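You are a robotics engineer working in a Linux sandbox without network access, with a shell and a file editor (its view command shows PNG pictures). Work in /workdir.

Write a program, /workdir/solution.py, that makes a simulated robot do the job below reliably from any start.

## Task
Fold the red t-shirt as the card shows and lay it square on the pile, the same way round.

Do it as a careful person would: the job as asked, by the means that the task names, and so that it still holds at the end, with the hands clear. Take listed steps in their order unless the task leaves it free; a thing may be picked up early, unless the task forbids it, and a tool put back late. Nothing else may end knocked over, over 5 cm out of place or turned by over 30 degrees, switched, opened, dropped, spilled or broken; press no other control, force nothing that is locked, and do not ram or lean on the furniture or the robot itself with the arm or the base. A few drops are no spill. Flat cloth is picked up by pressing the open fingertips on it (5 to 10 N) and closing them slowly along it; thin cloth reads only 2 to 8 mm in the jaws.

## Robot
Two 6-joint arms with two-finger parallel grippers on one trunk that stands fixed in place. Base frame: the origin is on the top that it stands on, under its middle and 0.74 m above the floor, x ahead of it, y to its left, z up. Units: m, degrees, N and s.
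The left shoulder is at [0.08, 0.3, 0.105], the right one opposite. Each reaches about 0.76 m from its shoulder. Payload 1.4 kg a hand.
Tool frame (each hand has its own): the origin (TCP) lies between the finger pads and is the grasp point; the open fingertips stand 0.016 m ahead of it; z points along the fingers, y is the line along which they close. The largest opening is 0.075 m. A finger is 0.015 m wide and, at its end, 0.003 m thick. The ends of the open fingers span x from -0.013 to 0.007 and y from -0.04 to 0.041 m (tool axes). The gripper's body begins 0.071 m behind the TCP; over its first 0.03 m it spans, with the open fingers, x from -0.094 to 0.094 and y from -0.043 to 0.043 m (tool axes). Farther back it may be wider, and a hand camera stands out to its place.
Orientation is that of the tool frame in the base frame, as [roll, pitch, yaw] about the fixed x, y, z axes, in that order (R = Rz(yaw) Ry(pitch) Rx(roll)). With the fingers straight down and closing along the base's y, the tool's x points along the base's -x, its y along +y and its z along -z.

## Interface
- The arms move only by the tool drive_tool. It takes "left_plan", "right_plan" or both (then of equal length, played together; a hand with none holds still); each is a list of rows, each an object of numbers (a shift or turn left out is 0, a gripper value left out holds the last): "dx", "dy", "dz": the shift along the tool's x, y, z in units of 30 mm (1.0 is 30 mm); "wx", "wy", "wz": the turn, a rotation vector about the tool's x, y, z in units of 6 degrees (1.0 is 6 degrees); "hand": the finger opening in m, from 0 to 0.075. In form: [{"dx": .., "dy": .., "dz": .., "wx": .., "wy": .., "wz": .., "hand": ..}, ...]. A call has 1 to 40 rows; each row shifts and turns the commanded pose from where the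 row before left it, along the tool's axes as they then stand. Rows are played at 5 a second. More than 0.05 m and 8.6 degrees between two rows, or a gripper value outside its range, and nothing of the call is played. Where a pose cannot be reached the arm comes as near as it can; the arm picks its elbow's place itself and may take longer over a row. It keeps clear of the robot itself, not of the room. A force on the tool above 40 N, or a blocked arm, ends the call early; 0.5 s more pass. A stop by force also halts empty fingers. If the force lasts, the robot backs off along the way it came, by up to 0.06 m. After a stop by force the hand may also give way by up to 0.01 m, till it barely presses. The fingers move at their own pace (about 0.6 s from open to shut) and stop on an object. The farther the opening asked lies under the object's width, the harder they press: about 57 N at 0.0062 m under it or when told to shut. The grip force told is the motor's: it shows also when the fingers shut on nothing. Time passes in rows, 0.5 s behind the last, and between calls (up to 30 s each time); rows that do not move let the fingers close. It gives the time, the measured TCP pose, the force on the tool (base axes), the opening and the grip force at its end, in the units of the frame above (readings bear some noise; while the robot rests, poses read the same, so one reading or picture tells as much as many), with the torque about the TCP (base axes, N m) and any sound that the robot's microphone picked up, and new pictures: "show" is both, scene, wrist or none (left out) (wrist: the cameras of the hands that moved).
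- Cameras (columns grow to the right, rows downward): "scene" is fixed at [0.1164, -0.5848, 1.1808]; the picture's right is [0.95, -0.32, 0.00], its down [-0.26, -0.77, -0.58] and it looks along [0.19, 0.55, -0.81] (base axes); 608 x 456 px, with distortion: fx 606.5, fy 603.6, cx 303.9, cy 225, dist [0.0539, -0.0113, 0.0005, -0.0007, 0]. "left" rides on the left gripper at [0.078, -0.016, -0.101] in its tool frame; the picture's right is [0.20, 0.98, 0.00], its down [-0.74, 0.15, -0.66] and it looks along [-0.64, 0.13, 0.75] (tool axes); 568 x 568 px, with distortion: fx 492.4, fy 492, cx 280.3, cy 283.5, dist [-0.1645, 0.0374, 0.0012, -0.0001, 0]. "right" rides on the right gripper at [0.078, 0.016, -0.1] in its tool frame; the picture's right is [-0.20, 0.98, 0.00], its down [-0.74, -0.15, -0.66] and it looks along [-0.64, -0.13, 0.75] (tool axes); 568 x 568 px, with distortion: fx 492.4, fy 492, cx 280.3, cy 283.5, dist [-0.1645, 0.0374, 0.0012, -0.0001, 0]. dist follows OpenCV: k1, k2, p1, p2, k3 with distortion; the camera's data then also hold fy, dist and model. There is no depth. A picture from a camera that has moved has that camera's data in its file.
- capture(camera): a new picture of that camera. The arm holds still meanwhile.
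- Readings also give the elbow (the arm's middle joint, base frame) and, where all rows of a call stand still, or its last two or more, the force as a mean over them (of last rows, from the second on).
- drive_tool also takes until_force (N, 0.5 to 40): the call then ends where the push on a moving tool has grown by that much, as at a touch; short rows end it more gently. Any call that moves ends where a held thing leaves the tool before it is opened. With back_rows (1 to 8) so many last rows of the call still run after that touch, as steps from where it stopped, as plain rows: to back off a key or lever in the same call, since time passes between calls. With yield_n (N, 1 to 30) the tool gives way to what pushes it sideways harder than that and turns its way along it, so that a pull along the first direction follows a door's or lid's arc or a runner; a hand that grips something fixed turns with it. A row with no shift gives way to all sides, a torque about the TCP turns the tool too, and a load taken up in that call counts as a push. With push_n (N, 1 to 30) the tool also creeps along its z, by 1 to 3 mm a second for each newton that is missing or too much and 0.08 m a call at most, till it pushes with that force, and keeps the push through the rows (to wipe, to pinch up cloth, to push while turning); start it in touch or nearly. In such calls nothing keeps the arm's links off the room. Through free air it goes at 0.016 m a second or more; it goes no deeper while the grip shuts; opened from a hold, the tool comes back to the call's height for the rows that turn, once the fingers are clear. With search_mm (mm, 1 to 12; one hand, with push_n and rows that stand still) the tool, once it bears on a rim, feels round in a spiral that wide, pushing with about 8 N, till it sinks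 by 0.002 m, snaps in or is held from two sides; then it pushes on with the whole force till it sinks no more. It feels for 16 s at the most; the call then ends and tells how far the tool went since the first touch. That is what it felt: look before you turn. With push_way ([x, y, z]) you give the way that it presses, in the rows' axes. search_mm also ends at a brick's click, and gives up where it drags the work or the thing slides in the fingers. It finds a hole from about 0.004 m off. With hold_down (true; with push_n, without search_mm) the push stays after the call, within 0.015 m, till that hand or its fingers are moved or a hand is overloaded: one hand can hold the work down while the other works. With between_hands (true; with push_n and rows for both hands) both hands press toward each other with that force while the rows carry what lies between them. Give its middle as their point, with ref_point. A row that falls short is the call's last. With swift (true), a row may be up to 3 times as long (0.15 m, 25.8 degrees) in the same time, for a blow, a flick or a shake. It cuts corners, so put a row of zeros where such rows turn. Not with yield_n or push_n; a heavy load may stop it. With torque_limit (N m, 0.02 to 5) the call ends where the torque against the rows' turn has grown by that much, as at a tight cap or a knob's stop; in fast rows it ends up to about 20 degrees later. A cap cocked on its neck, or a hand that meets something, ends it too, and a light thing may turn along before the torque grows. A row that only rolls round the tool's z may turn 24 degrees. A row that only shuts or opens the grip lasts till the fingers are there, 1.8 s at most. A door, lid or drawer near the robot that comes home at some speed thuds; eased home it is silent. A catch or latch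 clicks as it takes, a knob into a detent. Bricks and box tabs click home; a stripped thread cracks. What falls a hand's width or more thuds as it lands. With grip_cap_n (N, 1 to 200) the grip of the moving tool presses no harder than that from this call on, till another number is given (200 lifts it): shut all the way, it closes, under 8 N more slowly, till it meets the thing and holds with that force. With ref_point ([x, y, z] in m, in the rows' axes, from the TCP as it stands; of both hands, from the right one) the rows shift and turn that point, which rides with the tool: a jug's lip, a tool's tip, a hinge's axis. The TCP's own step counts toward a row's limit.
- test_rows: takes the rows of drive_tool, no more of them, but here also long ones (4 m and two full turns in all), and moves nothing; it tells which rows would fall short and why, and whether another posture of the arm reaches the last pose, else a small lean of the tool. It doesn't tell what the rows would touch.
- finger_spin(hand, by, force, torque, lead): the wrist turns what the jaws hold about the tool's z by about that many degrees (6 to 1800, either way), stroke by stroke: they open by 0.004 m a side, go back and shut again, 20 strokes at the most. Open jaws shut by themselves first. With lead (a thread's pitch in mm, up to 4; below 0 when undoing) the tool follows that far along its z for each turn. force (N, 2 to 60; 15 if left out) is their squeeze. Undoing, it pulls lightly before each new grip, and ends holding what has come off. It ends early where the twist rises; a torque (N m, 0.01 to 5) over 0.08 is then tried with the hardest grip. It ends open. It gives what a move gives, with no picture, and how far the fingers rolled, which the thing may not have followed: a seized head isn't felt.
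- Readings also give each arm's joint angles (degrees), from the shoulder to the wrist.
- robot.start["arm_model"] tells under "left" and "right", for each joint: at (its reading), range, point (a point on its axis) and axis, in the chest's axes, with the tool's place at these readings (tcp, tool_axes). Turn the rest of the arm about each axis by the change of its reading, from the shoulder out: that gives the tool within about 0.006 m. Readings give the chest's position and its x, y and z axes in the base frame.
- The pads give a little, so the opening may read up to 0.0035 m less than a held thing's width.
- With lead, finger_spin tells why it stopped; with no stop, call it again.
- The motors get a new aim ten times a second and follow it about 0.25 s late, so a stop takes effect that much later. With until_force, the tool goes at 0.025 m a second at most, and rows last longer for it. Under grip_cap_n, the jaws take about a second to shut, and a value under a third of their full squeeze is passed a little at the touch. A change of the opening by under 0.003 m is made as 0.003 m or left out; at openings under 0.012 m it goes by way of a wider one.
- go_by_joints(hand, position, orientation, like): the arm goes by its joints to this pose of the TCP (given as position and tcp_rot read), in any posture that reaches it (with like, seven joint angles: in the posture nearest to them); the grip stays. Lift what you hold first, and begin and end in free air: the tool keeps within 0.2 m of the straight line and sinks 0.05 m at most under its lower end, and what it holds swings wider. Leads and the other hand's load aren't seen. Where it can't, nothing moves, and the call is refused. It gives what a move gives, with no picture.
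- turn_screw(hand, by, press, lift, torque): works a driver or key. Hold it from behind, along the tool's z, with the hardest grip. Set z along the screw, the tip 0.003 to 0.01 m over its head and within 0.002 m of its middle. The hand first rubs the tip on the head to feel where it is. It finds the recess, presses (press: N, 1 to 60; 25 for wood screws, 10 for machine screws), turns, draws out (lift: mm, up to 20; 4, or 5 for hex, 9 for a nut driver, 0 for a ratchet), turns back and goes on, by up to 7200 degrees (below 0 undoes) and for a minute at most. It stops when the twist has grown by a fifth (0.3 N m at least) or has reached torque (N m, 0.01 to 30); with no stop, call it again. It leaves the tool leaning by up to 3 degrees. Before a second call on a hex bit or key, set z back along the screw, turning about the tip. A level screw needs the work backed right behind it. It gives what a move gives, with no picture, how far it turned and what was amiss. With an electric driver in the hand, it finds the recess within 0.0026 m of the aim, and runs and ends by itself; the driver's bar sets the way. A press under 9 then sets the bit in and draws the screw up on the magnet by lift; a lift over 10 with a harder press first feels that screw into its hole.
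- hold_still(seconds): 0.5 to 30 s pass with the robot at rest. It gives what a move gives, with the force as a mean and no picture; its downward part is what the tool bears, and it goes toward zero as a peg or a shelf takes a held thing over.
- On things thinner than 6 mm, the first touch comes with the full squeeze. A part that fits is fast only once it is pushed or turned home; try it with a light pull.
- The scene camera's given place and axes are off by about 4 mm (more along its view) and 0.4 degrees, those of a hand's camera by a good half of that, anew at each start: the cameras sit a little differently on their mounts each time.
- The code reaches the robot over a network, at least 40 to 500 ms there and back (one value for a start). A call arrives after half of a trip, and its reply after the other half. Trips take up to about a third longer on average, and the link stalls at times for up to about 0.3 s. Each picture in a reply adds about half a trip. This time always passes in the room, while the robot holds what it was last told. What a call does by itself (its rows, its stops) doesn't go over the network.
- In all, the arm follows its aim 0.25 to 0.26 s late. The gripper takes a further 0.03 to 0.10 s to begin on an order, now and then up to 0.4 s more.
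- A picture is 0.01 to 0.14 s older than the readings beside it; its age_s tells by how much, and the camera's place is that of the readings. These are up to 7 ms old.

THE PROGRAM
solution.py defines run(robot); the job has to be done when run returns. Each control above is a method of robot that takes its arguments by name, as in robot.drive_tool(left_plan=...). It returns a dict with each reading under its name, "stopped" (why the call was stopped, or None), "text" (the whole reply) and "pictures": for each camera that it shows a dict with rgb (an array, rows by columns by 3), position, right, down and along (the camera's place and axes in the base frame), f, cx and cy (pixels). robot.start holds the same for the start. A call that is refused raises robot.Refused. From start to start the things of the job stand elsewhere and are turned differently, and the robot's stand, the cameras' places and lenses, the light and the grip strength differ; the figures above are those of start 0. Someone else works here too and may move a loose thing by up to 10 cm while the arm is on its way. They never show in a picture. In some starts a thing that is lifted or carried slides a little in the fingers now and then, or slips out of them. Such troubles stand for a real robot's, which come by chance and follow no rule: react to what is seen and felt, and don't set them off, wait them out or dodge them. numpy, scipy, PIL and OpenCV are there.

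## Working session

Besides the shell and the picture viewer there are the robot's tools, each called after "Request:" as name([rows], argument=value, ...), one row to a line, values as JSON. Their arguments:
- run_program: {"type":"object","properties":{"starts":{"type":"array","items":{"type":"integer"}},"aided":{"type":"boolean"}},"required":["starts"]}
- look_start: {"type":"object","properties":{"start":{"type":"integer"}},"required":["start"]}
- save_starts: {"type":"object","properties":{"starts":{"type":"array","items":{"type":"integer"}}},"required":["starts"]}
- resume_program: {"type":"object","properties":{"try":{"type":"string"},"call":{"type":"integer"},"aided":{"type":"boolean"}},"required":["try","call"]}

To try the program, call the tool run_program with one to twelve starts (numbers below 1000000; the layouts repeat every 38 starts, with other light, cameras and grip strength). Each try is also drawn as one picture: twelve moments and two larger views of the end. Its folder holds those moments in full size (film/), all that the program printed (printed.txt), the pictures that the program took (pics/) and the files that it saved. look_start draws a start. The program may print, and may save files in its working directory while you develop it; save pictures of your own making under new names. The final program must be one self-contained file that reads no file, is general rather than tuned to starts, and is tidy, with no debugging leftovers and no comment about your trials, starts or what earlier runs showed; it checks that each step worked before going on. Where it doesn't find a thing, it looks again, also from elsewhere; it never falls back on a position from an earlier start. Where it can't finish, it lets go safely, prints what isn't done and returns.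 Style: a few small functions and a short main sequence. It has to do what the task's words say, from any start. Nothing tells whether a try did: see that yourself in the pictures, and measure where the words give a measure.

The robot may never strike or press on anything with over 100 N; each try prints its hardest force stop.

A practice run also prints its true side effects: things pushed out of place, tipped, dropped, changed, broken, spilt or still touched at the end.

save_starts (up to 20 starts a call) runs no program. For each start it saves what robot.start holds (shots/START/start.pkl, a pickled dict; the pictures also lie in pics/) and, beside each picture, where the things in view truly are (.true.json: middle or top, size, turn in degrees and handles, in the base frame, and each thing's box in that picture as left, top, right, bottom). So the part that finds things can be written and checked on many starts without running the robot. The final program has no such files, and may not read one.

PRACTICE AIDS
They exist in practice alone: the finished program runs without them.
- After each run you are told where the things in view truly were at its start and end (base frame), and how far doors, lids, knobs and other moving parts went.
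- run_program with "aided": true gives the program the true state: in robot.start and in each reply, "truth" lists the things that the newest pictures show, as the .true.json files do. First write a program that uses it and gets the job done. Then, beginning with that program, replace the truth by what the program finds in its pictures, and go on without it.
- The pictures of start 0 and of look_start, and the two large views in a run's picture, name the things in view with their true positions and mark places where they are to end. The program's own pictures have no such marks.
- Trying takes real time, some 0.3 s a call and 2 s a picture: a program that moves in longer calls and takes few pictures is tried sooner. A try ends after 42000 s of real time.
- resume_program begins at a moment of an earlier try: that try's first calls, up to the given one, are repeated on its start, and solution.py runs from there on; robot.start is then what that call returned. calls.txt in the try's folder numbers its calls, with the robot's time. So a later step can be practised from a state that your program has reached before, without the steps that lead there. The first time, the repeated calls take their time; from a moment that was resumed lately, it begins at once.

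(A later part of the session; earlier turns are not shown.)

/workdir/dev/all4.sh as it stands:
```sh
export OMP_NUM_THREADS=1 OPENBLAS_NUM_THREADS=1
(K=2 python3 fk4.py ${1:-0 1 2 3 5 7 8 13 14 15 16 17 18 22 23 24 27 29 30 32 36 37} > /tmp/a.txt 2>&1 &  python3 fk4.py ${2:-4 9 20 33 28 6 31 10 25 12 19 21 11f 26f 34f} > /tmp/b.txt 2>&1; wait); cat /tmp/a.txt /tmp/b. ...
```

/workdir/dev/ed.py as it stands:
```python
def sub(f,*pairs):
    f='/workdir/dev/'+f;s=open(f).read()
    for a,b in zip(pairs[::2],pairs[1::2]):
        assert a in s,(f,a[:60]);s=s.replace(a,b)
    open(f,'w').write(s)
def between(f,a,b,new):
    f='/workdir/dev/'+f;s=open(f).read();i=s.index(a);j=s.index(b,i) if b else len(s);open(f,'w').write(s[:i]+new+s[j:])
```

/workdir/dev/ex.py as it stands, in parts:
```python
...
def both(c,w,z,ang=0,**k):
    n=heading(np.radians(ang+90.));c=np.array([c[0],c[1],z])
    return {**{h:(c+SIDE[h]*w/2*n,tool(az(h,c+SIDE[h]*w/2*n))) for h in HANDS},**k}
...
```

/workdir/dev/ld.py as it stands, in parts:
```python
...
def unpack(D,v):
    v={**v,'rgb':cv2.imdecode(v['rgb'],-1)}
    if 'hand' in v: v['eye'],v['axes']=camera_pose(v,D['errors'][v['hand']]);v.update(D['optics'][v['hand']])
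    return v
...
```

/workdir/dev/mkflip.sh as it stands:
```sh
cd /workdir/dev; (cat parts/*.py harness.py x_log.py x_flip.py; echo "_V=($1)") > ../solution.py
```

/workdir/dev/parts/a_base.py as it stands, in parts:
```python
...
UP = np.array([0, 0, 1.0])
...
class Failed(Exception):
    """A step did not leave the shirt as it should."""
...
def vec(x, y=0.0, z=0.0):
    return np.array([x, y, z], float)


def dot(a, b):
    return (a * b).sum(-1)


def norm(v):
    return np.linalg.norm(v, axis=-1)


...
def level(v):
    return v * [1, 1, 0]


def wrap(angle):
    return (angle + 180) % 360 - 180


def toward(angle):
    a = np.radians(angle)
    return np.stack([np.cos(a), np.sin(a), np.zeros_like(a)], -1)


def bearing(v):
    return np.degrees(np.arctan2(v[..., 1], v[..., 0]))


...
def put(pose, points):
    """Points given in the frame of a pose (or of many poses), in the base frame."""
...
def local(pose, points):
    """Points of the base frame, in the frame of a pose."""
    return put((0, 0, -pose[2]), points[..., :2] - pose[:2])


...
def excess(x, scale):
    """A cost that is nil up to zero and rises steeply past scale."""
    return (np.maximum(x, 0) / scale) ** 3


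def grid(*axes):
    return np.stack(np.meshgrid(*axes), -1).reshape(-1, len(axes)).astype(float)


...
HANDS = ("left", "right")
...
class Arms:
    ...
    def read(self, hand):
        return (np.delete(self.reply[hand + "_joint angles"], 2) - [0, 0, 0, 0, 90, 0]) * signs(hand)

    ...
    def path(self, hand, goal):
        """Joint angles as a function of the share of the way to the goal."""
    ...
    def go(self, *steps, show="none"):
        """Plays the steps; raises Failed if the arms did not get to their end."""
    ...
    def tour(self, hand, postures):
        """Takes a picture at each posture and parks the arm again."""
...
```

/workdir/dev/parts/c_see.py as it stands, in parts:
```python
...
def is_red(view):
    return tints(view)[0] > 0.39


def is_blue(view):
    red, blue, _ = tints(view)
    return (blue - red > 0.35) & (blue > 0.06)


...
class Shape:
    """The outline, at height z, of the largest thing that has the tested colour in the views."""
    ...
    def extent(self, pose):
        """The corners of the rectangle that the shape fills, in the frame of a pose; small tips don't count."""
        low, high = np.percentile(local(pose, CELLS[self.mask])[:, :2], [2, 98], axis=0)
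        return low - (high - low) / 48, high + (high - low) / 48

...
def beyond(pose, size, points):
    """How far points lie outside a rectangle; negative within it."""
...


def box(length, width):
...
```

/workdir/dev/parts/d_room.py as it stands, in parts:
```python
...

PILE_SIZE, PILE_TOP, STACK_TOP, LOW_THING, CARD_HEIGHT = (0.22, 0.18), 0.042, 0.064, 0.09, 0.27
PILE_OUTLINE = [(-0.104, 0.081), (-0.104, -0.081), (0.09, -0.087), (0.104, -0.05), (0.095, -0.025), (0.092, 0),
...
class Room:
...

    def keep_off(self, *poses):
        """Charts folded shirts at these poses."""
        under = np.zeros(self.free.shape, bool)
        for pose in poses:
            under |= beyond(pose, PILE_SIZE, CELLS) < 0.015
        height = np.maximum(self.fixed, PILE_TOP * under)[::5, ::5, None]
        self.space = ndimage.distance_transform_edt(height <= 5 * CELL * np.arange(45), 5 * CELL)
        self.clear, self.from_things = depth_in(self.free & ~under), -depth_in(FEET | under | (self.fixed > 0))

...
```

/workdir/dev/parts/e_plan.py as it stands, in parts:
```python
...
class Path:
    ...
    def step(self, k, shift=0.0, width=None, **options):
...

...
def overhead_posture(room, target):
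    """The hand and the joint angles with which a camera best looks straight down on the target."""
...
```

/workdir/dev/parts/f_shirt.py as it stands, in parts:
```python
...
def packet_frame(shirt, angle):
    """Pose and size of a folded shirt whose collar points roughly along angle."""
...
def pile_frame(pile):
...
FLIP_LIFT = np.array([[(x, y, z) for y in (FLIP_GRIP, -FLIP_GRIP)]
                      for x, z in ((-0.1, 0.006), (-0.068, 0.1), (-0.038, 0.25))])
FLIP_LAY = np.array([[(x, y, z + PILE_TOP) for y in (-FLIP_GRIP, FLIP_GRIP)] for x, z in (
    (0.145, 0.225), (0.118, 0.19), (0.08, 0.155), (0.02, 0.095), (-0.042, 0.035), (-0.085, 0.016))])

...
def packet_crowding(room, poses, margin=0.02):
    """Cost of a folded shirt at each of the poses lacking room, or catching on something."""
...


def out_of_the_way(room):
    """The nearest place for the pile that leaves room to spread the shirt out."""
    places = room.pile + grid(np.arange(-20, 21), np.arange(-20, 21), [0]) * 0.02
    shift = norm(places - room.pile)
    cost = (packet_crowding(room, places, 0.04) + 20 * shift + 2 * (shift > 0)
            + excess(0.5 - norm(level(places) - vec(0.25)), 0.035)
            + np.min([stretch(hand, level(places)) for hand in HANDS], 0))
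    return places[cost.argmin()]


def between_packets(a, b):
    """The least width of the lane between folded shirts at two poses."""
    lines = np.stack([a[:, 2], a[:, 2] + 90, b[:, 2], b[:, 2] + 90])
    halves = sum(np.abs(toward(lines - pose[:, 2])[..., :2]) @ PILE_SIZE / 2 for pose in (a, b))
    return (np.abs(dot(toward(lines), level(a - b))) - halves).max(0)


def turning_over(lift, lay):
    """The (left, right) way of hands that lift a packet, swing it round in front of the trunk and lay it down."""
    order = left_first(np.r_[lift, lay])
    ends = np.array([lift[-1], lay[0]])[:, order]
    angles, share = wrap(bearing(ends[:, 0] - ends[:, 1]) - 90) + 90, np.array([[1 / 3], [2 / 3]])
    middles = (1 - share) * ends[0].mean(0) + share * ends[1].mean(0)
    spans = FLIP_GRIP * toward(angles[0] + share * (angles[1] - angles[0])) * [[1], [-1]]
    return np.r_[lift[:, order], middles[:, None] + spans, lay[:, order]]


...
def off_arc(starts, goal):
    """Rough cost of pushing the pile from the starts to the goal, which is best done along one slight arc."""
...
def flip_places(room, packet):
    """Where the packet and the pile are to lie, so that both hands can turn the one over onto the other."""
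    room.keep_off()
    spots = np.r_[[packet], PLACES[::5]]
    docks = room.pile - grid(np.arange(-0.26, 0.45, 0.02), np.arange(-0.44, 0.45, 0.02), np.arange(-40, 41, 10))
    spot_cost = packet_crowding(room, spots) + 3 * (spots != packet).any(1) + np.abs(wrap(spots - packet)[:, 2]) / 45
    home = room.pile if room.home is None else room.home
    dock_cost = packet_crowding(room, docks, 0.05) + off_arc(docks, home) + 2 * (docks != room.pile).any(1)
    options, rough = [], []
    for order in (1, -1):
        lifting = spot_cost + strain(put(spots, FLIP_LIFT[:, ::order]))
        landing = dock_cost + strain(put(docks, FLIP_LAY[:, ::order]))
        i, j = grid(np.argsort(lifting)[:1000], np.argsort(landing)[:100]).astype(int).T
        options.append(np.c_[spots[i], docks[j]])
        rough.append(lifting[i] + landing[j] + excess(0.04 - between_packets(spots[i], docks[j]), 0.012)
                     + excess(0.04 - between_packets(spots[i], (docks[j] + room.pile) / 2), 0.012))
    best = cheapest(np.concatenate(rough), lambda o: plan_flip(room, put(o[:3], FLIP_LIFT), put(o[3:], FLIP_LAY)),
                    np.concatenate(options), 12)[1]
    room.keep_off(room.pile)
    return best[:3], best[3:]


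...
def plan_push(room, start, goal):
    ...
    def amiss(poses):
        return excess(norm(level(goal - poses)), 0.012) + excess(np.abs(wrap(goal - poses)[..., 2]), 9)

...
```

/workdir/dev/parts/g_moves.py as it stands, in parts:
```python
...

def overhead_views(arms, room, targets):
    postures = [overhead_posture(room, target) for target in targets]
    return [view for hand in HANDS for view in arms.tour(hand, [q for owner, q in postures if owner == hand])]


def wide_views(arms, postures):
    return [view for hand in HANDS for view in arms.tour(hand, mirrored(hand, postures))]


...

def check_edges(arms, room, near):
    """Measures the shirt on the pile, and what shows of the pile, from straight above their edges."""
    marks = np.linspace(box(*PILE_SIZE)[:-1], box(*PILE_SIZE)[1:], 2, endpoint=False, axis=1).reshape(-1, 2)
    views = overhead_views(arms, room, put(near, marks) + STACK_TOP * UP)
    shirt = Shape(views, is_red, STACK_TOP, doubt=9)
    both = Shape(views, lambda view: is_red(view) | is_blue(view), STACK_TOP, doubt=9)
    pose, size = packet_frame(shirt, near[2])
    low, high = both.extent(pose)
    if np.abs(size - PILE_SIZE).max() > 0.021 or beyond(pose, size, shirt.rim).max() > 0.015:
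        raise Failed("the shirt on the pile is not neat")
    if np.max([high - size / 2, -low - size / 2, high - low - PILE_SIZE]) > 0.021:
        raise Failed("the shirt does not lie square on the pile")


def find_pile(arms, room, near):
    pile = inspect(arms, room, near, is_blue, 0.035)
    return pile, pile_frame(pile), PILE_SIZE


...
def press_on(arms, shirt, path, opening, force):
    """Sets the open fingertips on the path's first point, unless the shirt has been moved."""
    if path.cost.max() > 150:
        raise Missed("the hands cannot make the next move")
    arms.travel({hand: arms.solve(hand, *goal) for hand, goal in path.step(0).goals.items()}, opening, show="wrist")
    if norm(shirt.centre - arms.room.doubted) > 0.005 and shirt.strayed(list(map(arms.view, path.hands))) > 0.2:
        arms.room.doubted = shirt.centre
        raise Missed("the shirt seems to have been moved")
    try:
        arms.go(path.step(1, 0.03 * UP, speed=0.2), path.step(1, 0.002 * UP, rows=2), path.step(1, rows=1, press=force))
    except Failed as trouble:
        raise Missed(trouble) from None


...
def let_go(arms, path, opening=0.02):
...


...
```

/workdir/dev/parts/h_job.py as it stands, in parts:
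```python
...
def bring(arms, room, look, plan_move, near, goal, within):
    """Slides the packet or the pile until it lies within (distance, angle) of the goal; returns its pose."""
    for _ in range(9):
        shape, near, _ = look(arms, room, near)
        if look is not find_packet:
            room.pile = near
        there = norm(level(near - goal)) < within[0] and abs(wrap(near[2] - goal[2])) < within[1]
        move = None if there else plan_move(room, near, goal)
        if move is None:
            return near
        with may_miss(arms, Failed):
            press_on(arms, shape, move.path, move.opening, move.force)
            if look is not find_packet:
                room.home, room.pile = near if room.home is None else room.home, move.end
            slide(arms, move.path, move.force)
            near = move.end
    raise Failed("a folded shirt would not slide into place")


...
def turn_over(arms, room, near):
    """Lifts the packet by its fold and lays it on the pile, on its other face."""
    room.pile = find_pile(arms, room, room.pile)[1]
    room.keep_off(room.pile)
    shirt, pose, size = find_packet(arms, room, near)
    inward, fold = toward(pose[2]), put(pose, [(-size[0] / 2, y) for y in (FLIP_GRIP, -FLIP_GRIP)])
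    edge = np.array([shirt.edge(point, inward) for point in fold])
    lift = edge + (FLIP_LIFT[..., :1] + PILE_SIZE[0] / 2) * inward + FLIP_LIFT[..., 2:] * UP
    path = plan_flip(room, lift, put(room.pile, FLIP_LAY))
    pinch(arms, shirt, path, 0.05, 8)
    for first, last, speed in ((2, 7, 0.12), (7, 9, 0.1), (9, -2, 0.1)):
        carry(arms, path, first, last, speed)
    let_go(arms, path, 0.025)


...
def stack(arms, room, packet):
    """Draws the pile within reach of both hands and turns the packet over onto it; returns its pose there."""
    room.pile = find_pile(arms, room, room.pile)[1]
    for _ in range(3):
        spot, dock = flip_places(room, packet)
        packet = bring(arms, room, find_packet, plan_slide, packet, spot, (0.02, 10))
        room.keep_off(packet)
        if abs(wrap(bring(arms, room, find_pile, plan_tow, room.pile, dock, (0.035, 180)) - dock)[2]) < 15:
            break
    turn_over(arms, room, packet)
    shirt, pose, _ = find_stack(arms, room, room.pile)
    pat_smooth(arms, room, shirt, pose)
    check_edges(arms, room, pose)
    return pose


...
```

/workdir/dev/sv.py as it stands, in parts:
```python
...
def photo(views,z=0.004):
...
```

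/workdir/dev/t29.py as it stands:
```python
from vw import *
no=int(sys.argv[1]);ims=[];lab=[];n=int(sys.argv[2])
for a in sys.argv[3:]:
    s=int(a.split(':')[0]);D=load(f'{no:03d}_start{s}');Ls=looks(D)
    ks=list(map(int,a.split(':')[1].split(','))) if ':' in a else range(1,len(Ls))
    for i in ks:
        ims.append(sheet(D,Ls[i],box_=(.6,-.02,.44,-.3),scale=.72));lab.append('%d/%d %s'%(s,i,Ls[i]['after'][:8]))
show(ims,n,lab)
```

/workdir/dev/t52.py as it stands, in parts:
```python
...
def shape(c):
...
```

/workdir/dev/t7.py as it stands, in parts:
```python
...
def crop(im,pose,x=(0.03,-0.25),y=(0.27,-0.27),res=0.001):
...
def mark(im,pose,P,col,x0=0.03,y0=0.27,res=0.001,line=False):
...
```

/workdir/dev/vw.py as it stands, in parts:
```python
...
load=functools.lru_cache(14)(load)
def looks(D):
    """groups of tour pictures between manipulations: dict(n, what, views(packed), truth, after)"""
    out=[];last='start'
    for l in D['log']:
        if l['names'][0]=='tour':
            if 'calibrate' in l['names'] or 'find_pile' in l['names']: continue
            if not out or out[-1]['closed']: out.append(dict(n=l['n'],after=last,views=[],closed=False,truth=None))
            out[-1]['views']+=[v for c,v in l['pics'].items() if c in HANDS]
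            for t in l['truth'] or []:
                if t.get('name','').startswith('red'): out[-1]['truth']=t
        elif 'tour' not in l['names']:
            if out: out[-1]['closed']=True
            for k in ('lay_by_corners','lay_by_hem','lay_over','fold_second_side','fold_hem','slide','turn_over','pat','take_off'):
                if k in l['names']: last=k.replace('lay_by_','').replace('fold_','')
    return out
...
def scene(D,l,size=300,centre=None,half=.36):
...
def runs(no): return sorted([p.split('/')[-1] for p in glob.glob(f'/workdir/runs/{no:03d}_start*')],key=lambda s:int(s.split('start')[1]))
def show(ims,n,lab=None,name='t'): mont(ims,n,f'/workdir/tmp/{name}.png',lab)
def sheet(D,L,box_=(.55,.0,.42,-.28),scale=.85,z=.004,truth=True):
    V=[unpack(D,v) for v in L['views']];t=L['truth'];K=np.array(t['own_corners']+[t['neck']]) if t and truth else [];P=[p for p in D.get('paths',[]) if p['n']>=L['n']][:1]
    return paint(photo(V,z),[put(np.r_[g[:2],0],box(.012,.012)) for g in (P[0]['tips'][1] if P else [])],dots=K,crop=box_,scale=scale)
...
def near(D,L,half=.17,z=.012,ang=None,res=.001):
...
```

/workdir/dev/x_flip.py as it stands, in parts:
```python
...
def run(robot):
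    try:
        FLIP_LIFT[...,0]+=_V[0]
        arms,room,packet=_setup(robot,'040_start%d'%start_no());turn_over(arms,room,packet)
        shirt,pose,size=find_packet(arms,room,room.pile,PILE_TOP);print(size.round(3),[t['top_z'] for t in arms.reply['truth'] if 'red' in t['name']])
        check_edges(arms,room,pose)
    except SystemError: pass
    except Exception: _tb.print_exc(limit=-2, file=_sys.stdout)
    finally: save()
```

```bash
cd /workdir/dev; cat > t70.py <<'E'
# overhead check in the frame of the true blue + hang frame + end frame
from vw import *
ims=[];lab=[]
for r in [r for a in sys.argv[1:] for r in (runs(int(a)) if ':' not in a else ['%03d_start%s'%(int(a.split(':')[0]),s) for s in a.split(':')[1].split(',')])]:
    D=load(r);C=[l for l in D['log'] if 'check_edges' in l['names'] and l['names'][0]=='tour']
    for i in range(0,len(C),8):
        c=C[i:i+8];V=[unpack(D,v) for l in c for v in l['pics'].values()];n=c[0]['n']
        tr=lambda name:next(t for l in sorted(D['log'],key=lambda l:abs(l['n']-n-4)) if l['pics'] for t in l['truth'] or [] if name in t['name']);ps=lambda t:np.r_[t['centre'][:2],t['yaw']+90]
        sh=Shape(V,is_red,STACK_TOP,9);both=Shape(V,lambda v:is_red(v)|is_blue(v),STACK_TOP,9);half=.16
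        aided=bool(c[0]['truth']);T=[p for p in D['paths'] if p['n']<n and len(p['hands'])==2][-1]['tips'];g=ps(tr('blue')) if aided else np.r_[sh.centre[:2],bearing((T[-4]-T[-3]).mean(0))]
        im=crop(photo(V,STACK_TOP,12),g,(half,-half),(half*.88,-half*.88),.001);m=lambda P,c,**k:mark(im,g,P,c,half,half*.88,.001,**k)
        m(both.rim,(0,255,0),line=True);m(sh.rim,(255,255,255),line=True);I=lambda v:np.round(np.ravel(v)*1e3).astype(int).tolist();p=local(g,sh.rim)[:,:2];h=np.divide(PILE_SIZE,2);lo,hi=sh.extent(g)
        if aided:
            t=tr('red');K=np.array(t['own_corners']+[t['neck']]);m(K[:2],(0,255,0));m(K[2:4],(0,0,255));m(K[4],(255,0,255));m(put(g,box(.22,.18)),(0,255,255),line=True)
            print(r,'edges +x+y-x-y',I([hi-h,-lo-h]),'tips',I([p.max(0)-h,-p.min(0)-h]),'both',I(np.subtract(both.extent(g),(lo,hi))[::-1]),'neck',I(local(g,K[4])[:2]),'top',I(t['top_z']-.042))
        F=[l for l in D['log'] if l['n']<n and 'scene' in l['pics']];H=[l for l in F if 'turn_over' in l['names'] and l['names'][0]=='carry'][-3]
        ims+=[scene(D,H,320,(H['tips']['left'][0]+H['tips']['right'][0])/2-.09*UP,.16),im,scene(D,F[-1],320,vec(*g[:2],.05),.16)];lab+=[r[1:].replace('start',''),'','']
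show(ims,6,lab)
E
python t70.py 43 44
```

```text
043_start232 edges +x+y-x-y [-27, 3, 28, 6] tips [-20, 8, 34, 12] both [18, 0, 0, 1] neck [79, 8] top [36]
044_start244 edges +x+y-x-y [29, 10, -35, 2] tips [35, 13, -32, 9] both [0, -1, -24, 1] neck [128, -15] top [43]
```

View /workdir/tmp/t.png

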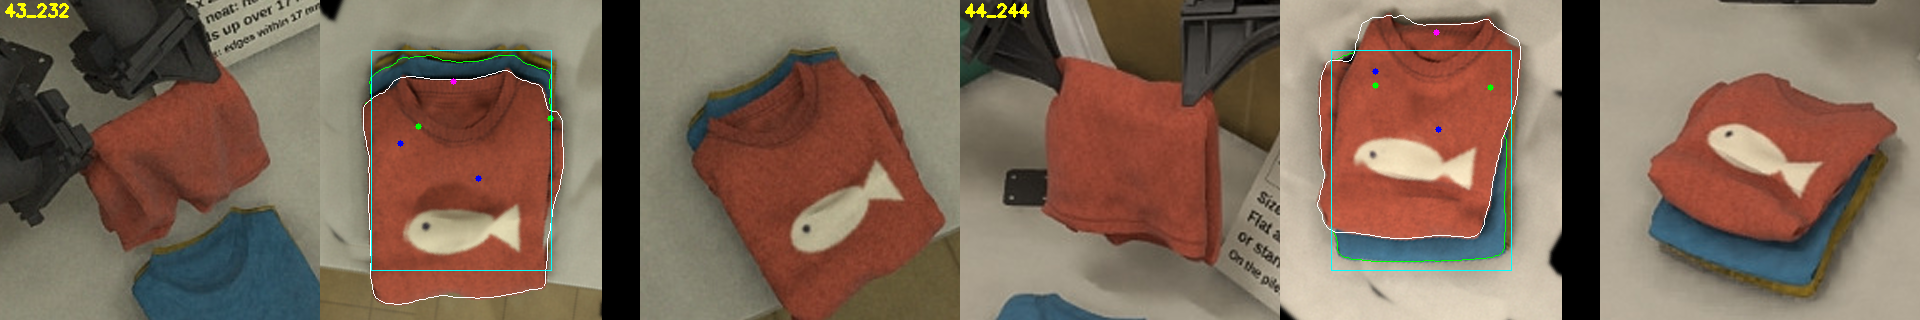

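```bash
cd /workdir/dev; sed -i "s/        FLIP_LIFT\[...,0\]+=_V\[0\]/        global FLIP_GRIP;FLIP_LIFT[...,0]+=_V[0];FLIP_LIFT[...,1]*=_V[4]\/FLIP_GRIP;FLIP_LAY[...,1]*=_V[4]\/FLIP_GRIP;FLIP_GRIP=_V[4]/" x_flip.py; bash mkflip.sh ".01,.062,8,1,.058"
```

```text
(no output)
```

Request:
resume_program(try="040_start232", call=237, aided=true)

```text
start 232: the program ran to its end; ended at 535 s after 12 calls; force stops 0; side effects: ts tee is still touched; picture: runs/045_start232/film.png
truly, at the start (base frame, m): red t-shirt middle [0.333, 0.266, 0.028], its own corners (two of the hem, then the upper outer ends) [[0.343, 0.202, 0.002], [0.41, 0.264, 0.002], [0.422, 0.304, 0.001], [0.277, 0.192, 0.001]], the middle of its top edge [0.309, 0.366, 0.002], 20% lying open; folded blue t-shirt middle [0.547, 0.376, 0.031], turned 79.0 degrees; folded yellow t-shirt middle [0.542, 0.387, 0.01], turned 76.0 degrees; folding card middle [0.296, 0.616, 0.133], turned 51.0 degrees
truly, at the end (base frame, m): red t-shirt middle [0.324, 0.259, 0.197], its own corners (two of the hem, then the upper outer ends) [[0.31, 0.241, 0.104], [0.392, 0.331, 0.097], [0.279, 0.209, 0.168], [0.345, 0.279, 0.169]], the middle of its top edge [0.318, 0.262, 0.068], 10% lying open; folded blue t-shirt middle [0.44, 0.178, 0.031], turned 53.0 degrees; folded yellow t-shirt middle [0.425, 0.191, 0.01], turned 51.0 degrees; folding card middle [0.296, 0.616, 0.133], turned 51.0 degrees
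resumed at 237 ['park', 'tour', 'close_views', 'inspect'] 502.8 502.8
[77, 74] [[1 -23 -158] [21 93 -166] [-4 -67 -94] [9 28 -93] [-10 -2 -195]]
```

```bash
cd /workdir/dev; bash mkflip.sh ".01,.062,8,1,.076"
```

```text
(no output)
```

Request:
resume_program(try="040_start232", call=237, aided=true)

```text
start 232: the program ran to its end; ended at 535 s after 12 calls; force stops 0; side effects: ts tee is still touched; picture: runs/046_start232/film.png
truly, at the start (base frame, m): red t-shirt middle [0.333, 0.266, 0.028], its own corners (two of the hem, then the upper outer ends) [[0.343, 0.202, 0.002], [0.41, 0.264, 0.002], [0.422, 0.304, 0.001], [0.277, 0.192, 0.001]], the middle of its top edge [0.309, 0.366, 0.002], 20% lying open; folded blue t-shirt middle [0.547, 0.376, 0.031], turned 79.0 degrees; folded yellow t-shirt middle [0.542, 0.387, 0.01], turned 76.0 degrees; folding card middle [0.296, 0.616, 0.133], turned 51.0 degrees
truly, at the end (base frame, m): red t-shirt middle [0.33, 0.25, 0.208], its own corners (two of the hem, then the upper outer ends) [[0.317, 0.21, 0.12], [0.4, 0.325, 0.101], [0.29, 0.21, 0.162], [0.365, 0.257, 0.194]], the middle of its top edge [0.306, 0.269, 0.086], 10% lying open; folded blue t-shirt middle [0.44, 0.178, 0.031], turned 53.0 degrees; folded yellow t-shirt middle [0.425, 0.191, 0.01], turned 51.0 degrees; folding card middle [0.296, 0.616, 0.133], turned 51.0 degrees
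resumed at 237 ['park', 'tour', 'close_views', 'inspect'] 502.8 502.8
[77, 74] [[22 -42 -144] [26 94 -164] [-2 -61 -99] [39 19 -69] [-26 -3 -177]]
```

```bash
cd /workdir/dev; cat > t71.py <<'E'
from vw import *
ims=[];lab=[]
for a in sys.argv[2:]:
    D=load('%03d_start%s'%(int(sys.argv[1]),a));Ls=looks(D);on=[i for i,L in enumerate(Ls) if L['after']=='turn_over'][0];k=[i for i,L in enumerate(Ls[:on]) if L['after']=='second_side'][-1]
    ims+=[near(D,Ls[k],.25,res=.00111)[:,70:-70],near(D,Ls[on-1],.135,res=.0006)[:,:]];lab+=[a,'']
h=min(i.shape[0] for i in ims);ims=[np.ascontiguousarray(np.hstack([a[:h],b[:h]])) for a,b in zip(ims[::2],ims[1::2])]
show(ims,3,lab[::2])
E
python t71.py 40 232 244 233 231 262 250 235 248 240
```

```text
(no output)
```

View /workdir/tmp/t.png

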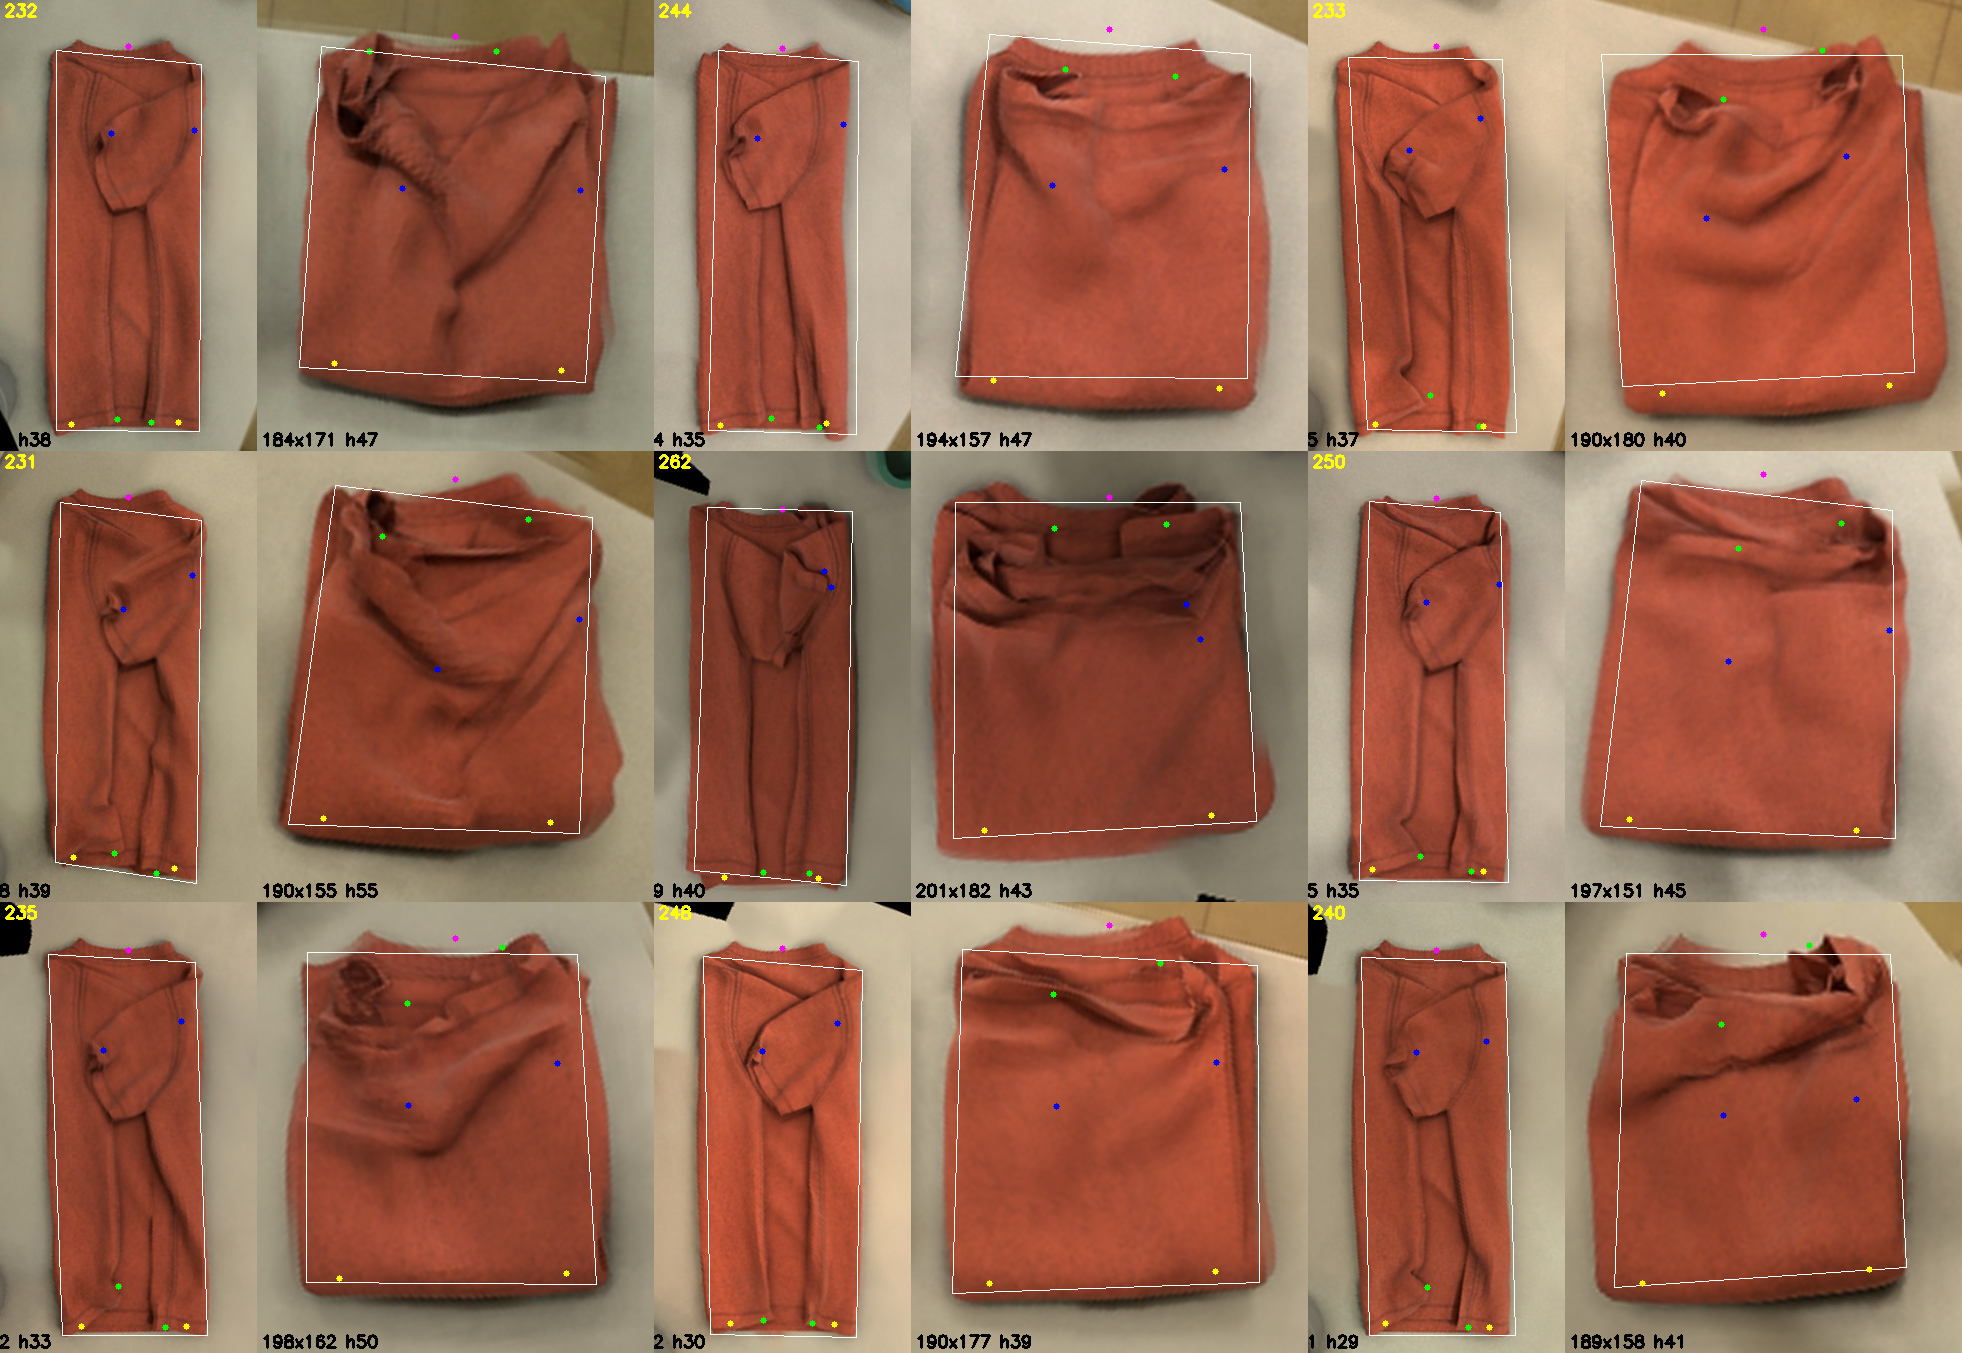

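```bash
cd /workdir/dev; cat > /tmp/e.py <<'E'
from ed import *
sub('parts/f_shirt.py','((-0.1, 0.006), (-0.068, 0.1), (-0.038, 0.25))','((-0.09, 0.006), (-0.058, 0.1), (-0.028, 0.245))',
'(0.145, 0.225), (0.118, 0.19), (0.08, 0.155), (0.02, 0.095), (-0.042, 0.035), (-0.085, 0.016)','(0.145, 0.22), (0.118, 0.18), (0.083, 0.145), (0.028, 0.09), (-0.027, 0.036), (-0.069, 0.017)',
'''    """The nearest place for the pile that leaves room to spread the shirt out."""
    places = room.pile + grid(np.arange(-20, 21), np.arange(-20, 21), [0]) * 0.02
    shift = norm(places - room.pile)
''','''    """The place for the pile, nearest to its own, that leaves room to spread the shirt out."""
    shifts = grid(np.arange(-20, 21), np.arange(-20, 21), [0]) * 0.02
    places, shift = room.own_place() + shifts, norm(shifts)
''','''    home = room.pile if room.home is None else room.home
    dock_cost = packet_crowding(room, docks, 0.05) + off_arc(docks, home) + 2 * (docks != room.pile).any(1)
''','''    dock_cost = packet_crowding(room, docks, 0.05) + off_arc(docks, room.own_place()) + 2 * (docks != room.pile).any(1)
''','''        rough.append(lifting[i] + landing[j] + excess(0.04 - between_packets(spots[i], docks[j]), 0.012)
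                     + excess(0.04 - between_packets(spots[i], (docks[j] + room.pile) / 2), 0.012))
''','''        rough.append(lifting[i] + landing[j] + too_near(spots[i], docks[j])
                     + excess(0.04 - lane(spots[i], PILE_SIZE, (docks[j] + room.pile) / 2), 0.012))
''','excess(norm(level(goal - poses)), 0.012) + excess(np.abs(wrap(goal - poses)[..., 2]), 9)','excess(norm(level(goal - poses)), 0.009) + excess(np.abs(wrap(goal - poses)[..., 2]), 10)')
between('parts/f_shirt.py','def between_packets','def turning_over','''def lane(pose, size, pile):
    """The width of the lane between a rectangle and the pile."""
    lines = np.stack([pose[..., 2], pose[..., 2] + 90, pile[..., 2], pile[..., 2] + 90])
    spans = [np.abs(toward(lines - p[..., 2])[..., :2]) @ s for p, s in ((pose, size), (pile, PILE_SIZE))]
    return (np.abs(dot(toward(lines), level(pose - pile))) - sum(spans) / 2).max(0)


def too_near(packet, pile):
    """Cost of the packet, or of the hands that take it by its fold, being near the pile."""
    fold = put(packet, FLIP_LIFT[0, :, :2].mean(0)) + packet * UP
    return excess(0.04 - lane(packet, PILE_SIZE, pile), 0.012) + excess(0.03 - lane(fold, (0.09, 0.37), pile), 0.012)


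''')
sub('parts/d_room.py','''    def keep_off(self''','''    def own_place(self):
        return self.pile if self.home is None else self.home

    def keep_off(self''')
between('parts/g_moves.py','def overhead_views','def wide_views','''def overhead_views(arms, room, pose, z):
    """Pictures from straight above the corners and the edges of a folded shirt."""
    marks = np.linspace(box(*PILE_SIZE)[:-1], box(*PILE_SIZE)[1:], 2, endpoint=False, axis=1).reshape(-1, 2)
    postures = [overhead_posture(room, target) for target in put(pose, marks) + z * UP]
    return [view for hand in HANDS for view in arms.tour(hand, [q for owner, q in postures if owner == hand])]


''')
between('parts/g_moves.py','def check_edges','def find_pile','''def check_edges(arms, room, near):
    """Measures the shirt on the pile, and how far the pile under it can lie from its middle."""
    views = overhead_views(arms, room, near, STACK_TOP)
    shirt = Shape(views, is_red, STACK_TOP, doubt=9)
    both = Shape(views, lambda view: is_red(view) | is_blue(view), STACK_TOP, doubt=9)
    pose, size = packet_frame(shirt, near[2])
    if np.abs(size - PILE_SIZE).max() > 0.021 or beyond(pose, size, shirt.rim).max() > 0.015:
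        raise Failed("the shirt on the pile is not neat")
    if (np.abs(both.extent(pose)) - np.divide(PILE_FACE, 2) + np.abs(size - PILE_SIZE) / 2).max() > 0.022:
        raise Failed("the shirt does not lie square on the pile")


''')
sub('parts/d_room.py','PILE_SIZE, PILE_TOP, STACK_TOP, LOW_THING, CARD_HEIGHT = (0.22, 0.18), 0.042, 0.064, 0.09, 0.27','''PILE_SIZE, PILE_FACE = (0.22, 0.18), (0.2, 0.17)
PILE_TOP, STACK_TOP, LOW_THING, CARD_HEIGHT = 0.042, 0.064, 0.09, 0.27''')
sub('parts/g_moves.py','room.home, room.pile = near if room.home is None else room.home, move.end','room.home, room.pile = room.own_place(), move.end')
sub('parts/h_job.py','''    room.pile = find_pile(arms, room, room.pile)[1]
    room.keep_off(room.pile)
    shirt, pose, size = find_packet''','''    views = overhead_views(arms, room, find_pile(arms, room, room.pile)[1], PILE_TOP)
    room.pile = pile_frame(Shape(views, is_blue, 0.035, doubt=1))
    room.keep_off(room.pile)
    shirt, pose, size = find_packet''','path, 0.05, 8)','path, 0.062, 8)','let_go(arms, path, 0.025)','let_go(arms, path, 0.032)',
'''        if abs(wrap(bring(arms, room, find_pile, plan_tow, room.pile, dock, (0.035, 180)) - dock)[2]) < 15:
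''','''        pile = bring(arms, room, find_pile, plan_tow, room.pile, dock, (0.03, 180))
        if abs(wrap(pile - dock)[2]) < 15 and too_near(packet, pile) < 30:
''')
E
PYTHONPATH=. python /tmp/e.py; cat ed.py; (bash all4.sh > /tmp/all.txt 2>&1 &) ; cd ../runs; grep -h -B1 -A2 "force\|stopped" 040_start*/notes.txt | grep -v "strayed\|^--" | cut -c1-260 | head -30;  grep -h "press_on<bring.*rows=5 " 040_start*/notes.txt | grep -o " [lr]\[.*" | cut -c1-60 | grep -v "o0.07" | head -20
```

```text
def sub(f,*pairs):
    f='/workdir/dev/'+f;s=open(f).read()
    for a,b in zip(pairs[::2],pairs[1::2]):
        assert a in s,(f,a[:60]);s=s.replace(a,b)
    open(f,'w').write(s)
def between(f,a,b,new):
    f='/workdir/dev/'+f;s=open(f).read();i=s.index(a);j=s.index(b,i) if b else len(s);open(f,'w').write(s[:i]+new+s[j:])
#201 press_on<bring<stack t=488 real=2 rows=5 l[587, 313, 42] e[-1, 1, 0] F[1, 0, 0] o0.0000 stopped in row 5 (left hand): the force on the tool passed its limit at 40 N (the readings are from after the stop); the commanded pose is now the measured one
#202 put_down<may_miss<bring t=490 real=6 rows=3 l[586, 311, 89] e[-1, -3, -1] F[-8, -1, -3] o0.0401 r[242, -304, 197] e[0, 0, 0] F[0, 1, 0] o0.0396
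#203 park<put_down<may_miss t=493 real=2 rows=9S l[236, 299, 201] e[-4, -1, 3] F[1, 0, 2] o0.0749 r[244, -302, 198] e[1, 0, -2] F[-1, 2, -1] o0.0744
#339 press_on<pinch<hang_and_lay t=749 real=12 rows=5 l[238, 234, 5] e[-1, -1, 5] F[0, 1, 4] o0.0400 r[362, 39, 8] e[6, 2, 8] F[1, 1, 1] o0.0398 stopped in row 5 (left hand): the force on the tool passed its limit at 40 N (the readings are from after the stop)
#340 put_down<may_miss<spread_out t=751 real=12 rows=4 l[238, 235, 91] e[0, 0, 1] F[1, 0, -1] o0.0400 r[363, 37, 87] e[1, -2, -3] F[2, 3, 0] o0.0398
#341 park<put_down<may_miss t=754 real=2 rows=12S l[244, 297, 194] e[-1, 0, 1] F[1, -1, -3] o0.0750 r[251, -303, 218] e[3, 0, 4] F[0, 0, 1] o0.0748
#216 press_on<bring<stack t=484 real=2 rows=5 l[550, 510, 44] e[1, 1, 2] F[-1, -1, 0] o0.0000 stopped in row 5 (left hand): the force on the tool passed its limit at 40 N (the readings are from after the stop); the commanded pose is now the measured one
#217 put_down<may_miss<bring t=486 real=2 rows=3 l[551, 511, 95] e[0, 1, 5] F[-5, -3, -2] o0.0400 r[245, -300, 205] e[0, 0, 0] F[0, -1, 0] o0.0395
#218 park<put_down<may_miss t=488 real=2 rows=10S l[238, 302, 198] e[-2, 0, 1] F[2, 2, 2] o0.0750 r[246, -295, 204] e[1, 1, 1] F[0, -2, 1] o0.0745
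#61 press_on<pinch<hang_and_lay t=145 real=7 rows=5 l[150, 6, 8] e[0, 0, 8] F[0, 0, 0] o0.0400 r[186, -183, 8] e[0, -2, 8] F[1, 0, 3] o0.0400 stopped in row 5 (right hand): the force on the tool passed its limit at 40 N (the readings are from after the stop); 
#62 put_down<may_miss<spread_out t=147 real=9 rows=4 l[151, 6, 92] e[1, 1, 2] F[0, 0, -3] o0.0400 r[185, -184, 90] e[-1, -1, 0] F[-1, -1, -2] o0.0400
#63 park<put_down<may_miss t=149 real=5 rows=9S l[235, 299, 204] e[0, -1, 2] F[1, -1, 0] o0.0750 r[229, -301, 193] e[-2, 1, 1] F[0, 0, -2] o0.0750
#75 press_on<pinch<hang_and_lay t=174 real=10 rows=5 l[150, 5, 5] e[0, 0, 5] F[0, 0, 5] o0.0400 r[190, -183, 7] e[-1, -1, 7] F[0, -1, 1] o0.0400 stopped in row 5 (left hand): the force on the tool passed its limit at 40 N (the readings are from after the stop)
#76 put_down<may_miss<spread_out t=175 real=13 rows=4 l[150, 5, 91] e[0, 0, 1] F[0, 2, -2] o0.0400 r[190, -183, 89] e[0, 0, 0] F[2, 0, -3] o0.0400
#77 park<put_down<may_miss t=178 real=5 rows=9S l[235, 299, 203] e[0, 0, 1] F[1, -3, 2] o0.0750 r[230, -301, 192] e[-1, 0, 0] F[0, 1, -2] o0.0750
 l[546, 346, 38] e[-3, 1, -4] F[-1, 0, 5] o0.0000
 l[449, 217, 35] e[-1, 0, -7] F[2, 0, 7] o0.0000
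 l[441, 419, 39] e[0, 1, -3] F[2, -1, 12] o0.0000
 l[406, 412, 38] e[-2, -3, -4] F[-2, 0, 4] o0.0000
 l[587, 313, 42] e[-1, 1, 0] F[1, 0, 0] o0.0000 stopped in r
 l[591, 320, 38] e[-2, 0, -4] F[1, 0, 2] o0.0000
 r[244, -351, 39] e[-2, -2, -3] F[1, 0, 4] o0.0000
 l[519, 281, 38] e[0, -2, -4] F[2, 0, 6] o0.0000
 l[561, 308, 38] e[-1, 1, -4] F[4, 2, 4] o0.0000
 l[410, 394, 38] e[0, -1, -4] F[1, -1, 9] o0.0000
 l[550, 510, 44] e[1, 1, 2] F[-1, -1, 0] o0.0000 stopped in 
 l[549, 502, 38] e[-2, 0, -4] F[5, 3, 8] o0.0000
 l[571, 334, 39] e[0, 2, -3] F[-3, 0, 6] o0.0000
 r[217, -552, 35] e[-2, 2, -7] F[0, 0, 3] o0.0000
 l[500, 263, 37] e[-3, 0, -5] F[2, 0, 2] o0.0000
 l[557, 373, 36] e[-2, 3, -6] F[4, 3, 6] o0.0000
 r[192, -506, 38] e[1, 2, -4] F[1, 1, 6] o0.0000
 r[216, -490, 38] e[0, 2, -4] F[1, 0, 7] o0.0000Traceback (most recent call last):
  File "/tmp/e.py", line 59, in <module>
    sub('parts/g_moves.py','room.home, room.pile = near if room.home is None else room.home, move.end','room.home, room.pile = room.own_place(), move.end')
    ~~~^^^^^^^^^^^^^^^^^^^^^^^^^^^^^^^^^^^^^^^^^^^^^^^^^^^^^^^^^^^^^^^^^^^^^^^^^^^^^^^^^^^^^^^^^^^^^^^^^^^^^^^^^^^^^^^^^^^^^^^^^^^^^^^^^^^^^^^^^^^^^^^^^^^^
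  File "/workdir/dev/ed.py", line 4, in sub
    assert a in s,(f,a[:60]);s=s.replace(a,b)
           ^^^^^^
AssertionError: ('/workdir/dev/parts/g_moves.py', 'room.home, room.pile = near if room.home is None else room.h')
```

```bash
cd /workdir/dev; pkill -f fk4.py; python - <<'E'
s=open('/tmp/e.py').read();i=s.index("sub('parts/g_moves.py','room.home");exec('from ed import *\n'+s[i:].replace("g_moves","h_job"))
sub('parts/g_moves.py','''        arms.go(path.step(1, 0.03 * UP, speed=0.2), path.step(1, 0.002 * UP, rows=2), path.step(1, rows=1, press=force))
''','''        arms.go(path.step(1, 0.03 * UP, speed=0.2), path.step(1, 0.014 * UP, rows=1), path.step(1, 0.002 * UP, rows=3),
                path.step(1, rows=2, press=force))
''')
E
(bash all4.sh > /tmp/all.txt 2>&1 &) ; cd ../runs; cat 040_start239/printed.txt 040_start262/printed.txt | cut -c1-230; cd ../dev; python t29.py 40 8 239 
```

```text
Letting go: the folded shirt is not square or not of the pile's size
#339 ['press_on', 'pinch'] stopped in row 5 (left hand): the force on the tool passed its limit at 40 N (the readings are from after the stop); the commanded pose is now the mea
Looking again: stopped in row 5 (left hand): the force on the tool passed its limit at 40 N (the readings are from after the stop); the commanded pose is now the measured one
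#514 ['carry', 'hang_and_lay'] left hand out of reach, approached as far as the arm can: row 27 (row 27: the arm would meet the other arm; short by 0.003 m and 0.0 degrees)
#515 ['let_go', 'hang_and_lay'] left hand out of reach, approached as far as the arm can: row 1 (row 1: the arm would meet the other arm; short by 0.003 m and 0.0 degrees)
The shirt is folded and lies on the pile.
#61 ['press_on', 'pinch'] stopped in row 5 (right hand): the force on the tool passed its limit at 40 N (the readings are from after the stop); the commanded pose is now the me
Looking again: stopped in row 5 (right hand): the force on the tool passed its limit at 40 N (the readings are from after the stop); the commanded pose is now the measured one
#75 ['press_on', 'pinch'] stopped in row 5 (left hand): the force on the tool passed its limit at 40 N (the readings are from after the stop); the commanded pose is now the mea
Looking again: stopped in row 5 (left hand): the force on the tool passed its limit at 40 N (the readings are from after the stop); the commanded pose is now the measured one
Letting go: the first side is not folded in straight
Letting go: the first side is not folded in straight
#536 ['let_go', 'hang_and_lay'] right hand out of reach, approached as far as the arm can: row 1 (row 1: the arm can't take that pose from this posture; short by 0.0 m and 3.0 degree
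Letting go: the shirt on the pile is not neat
late
```

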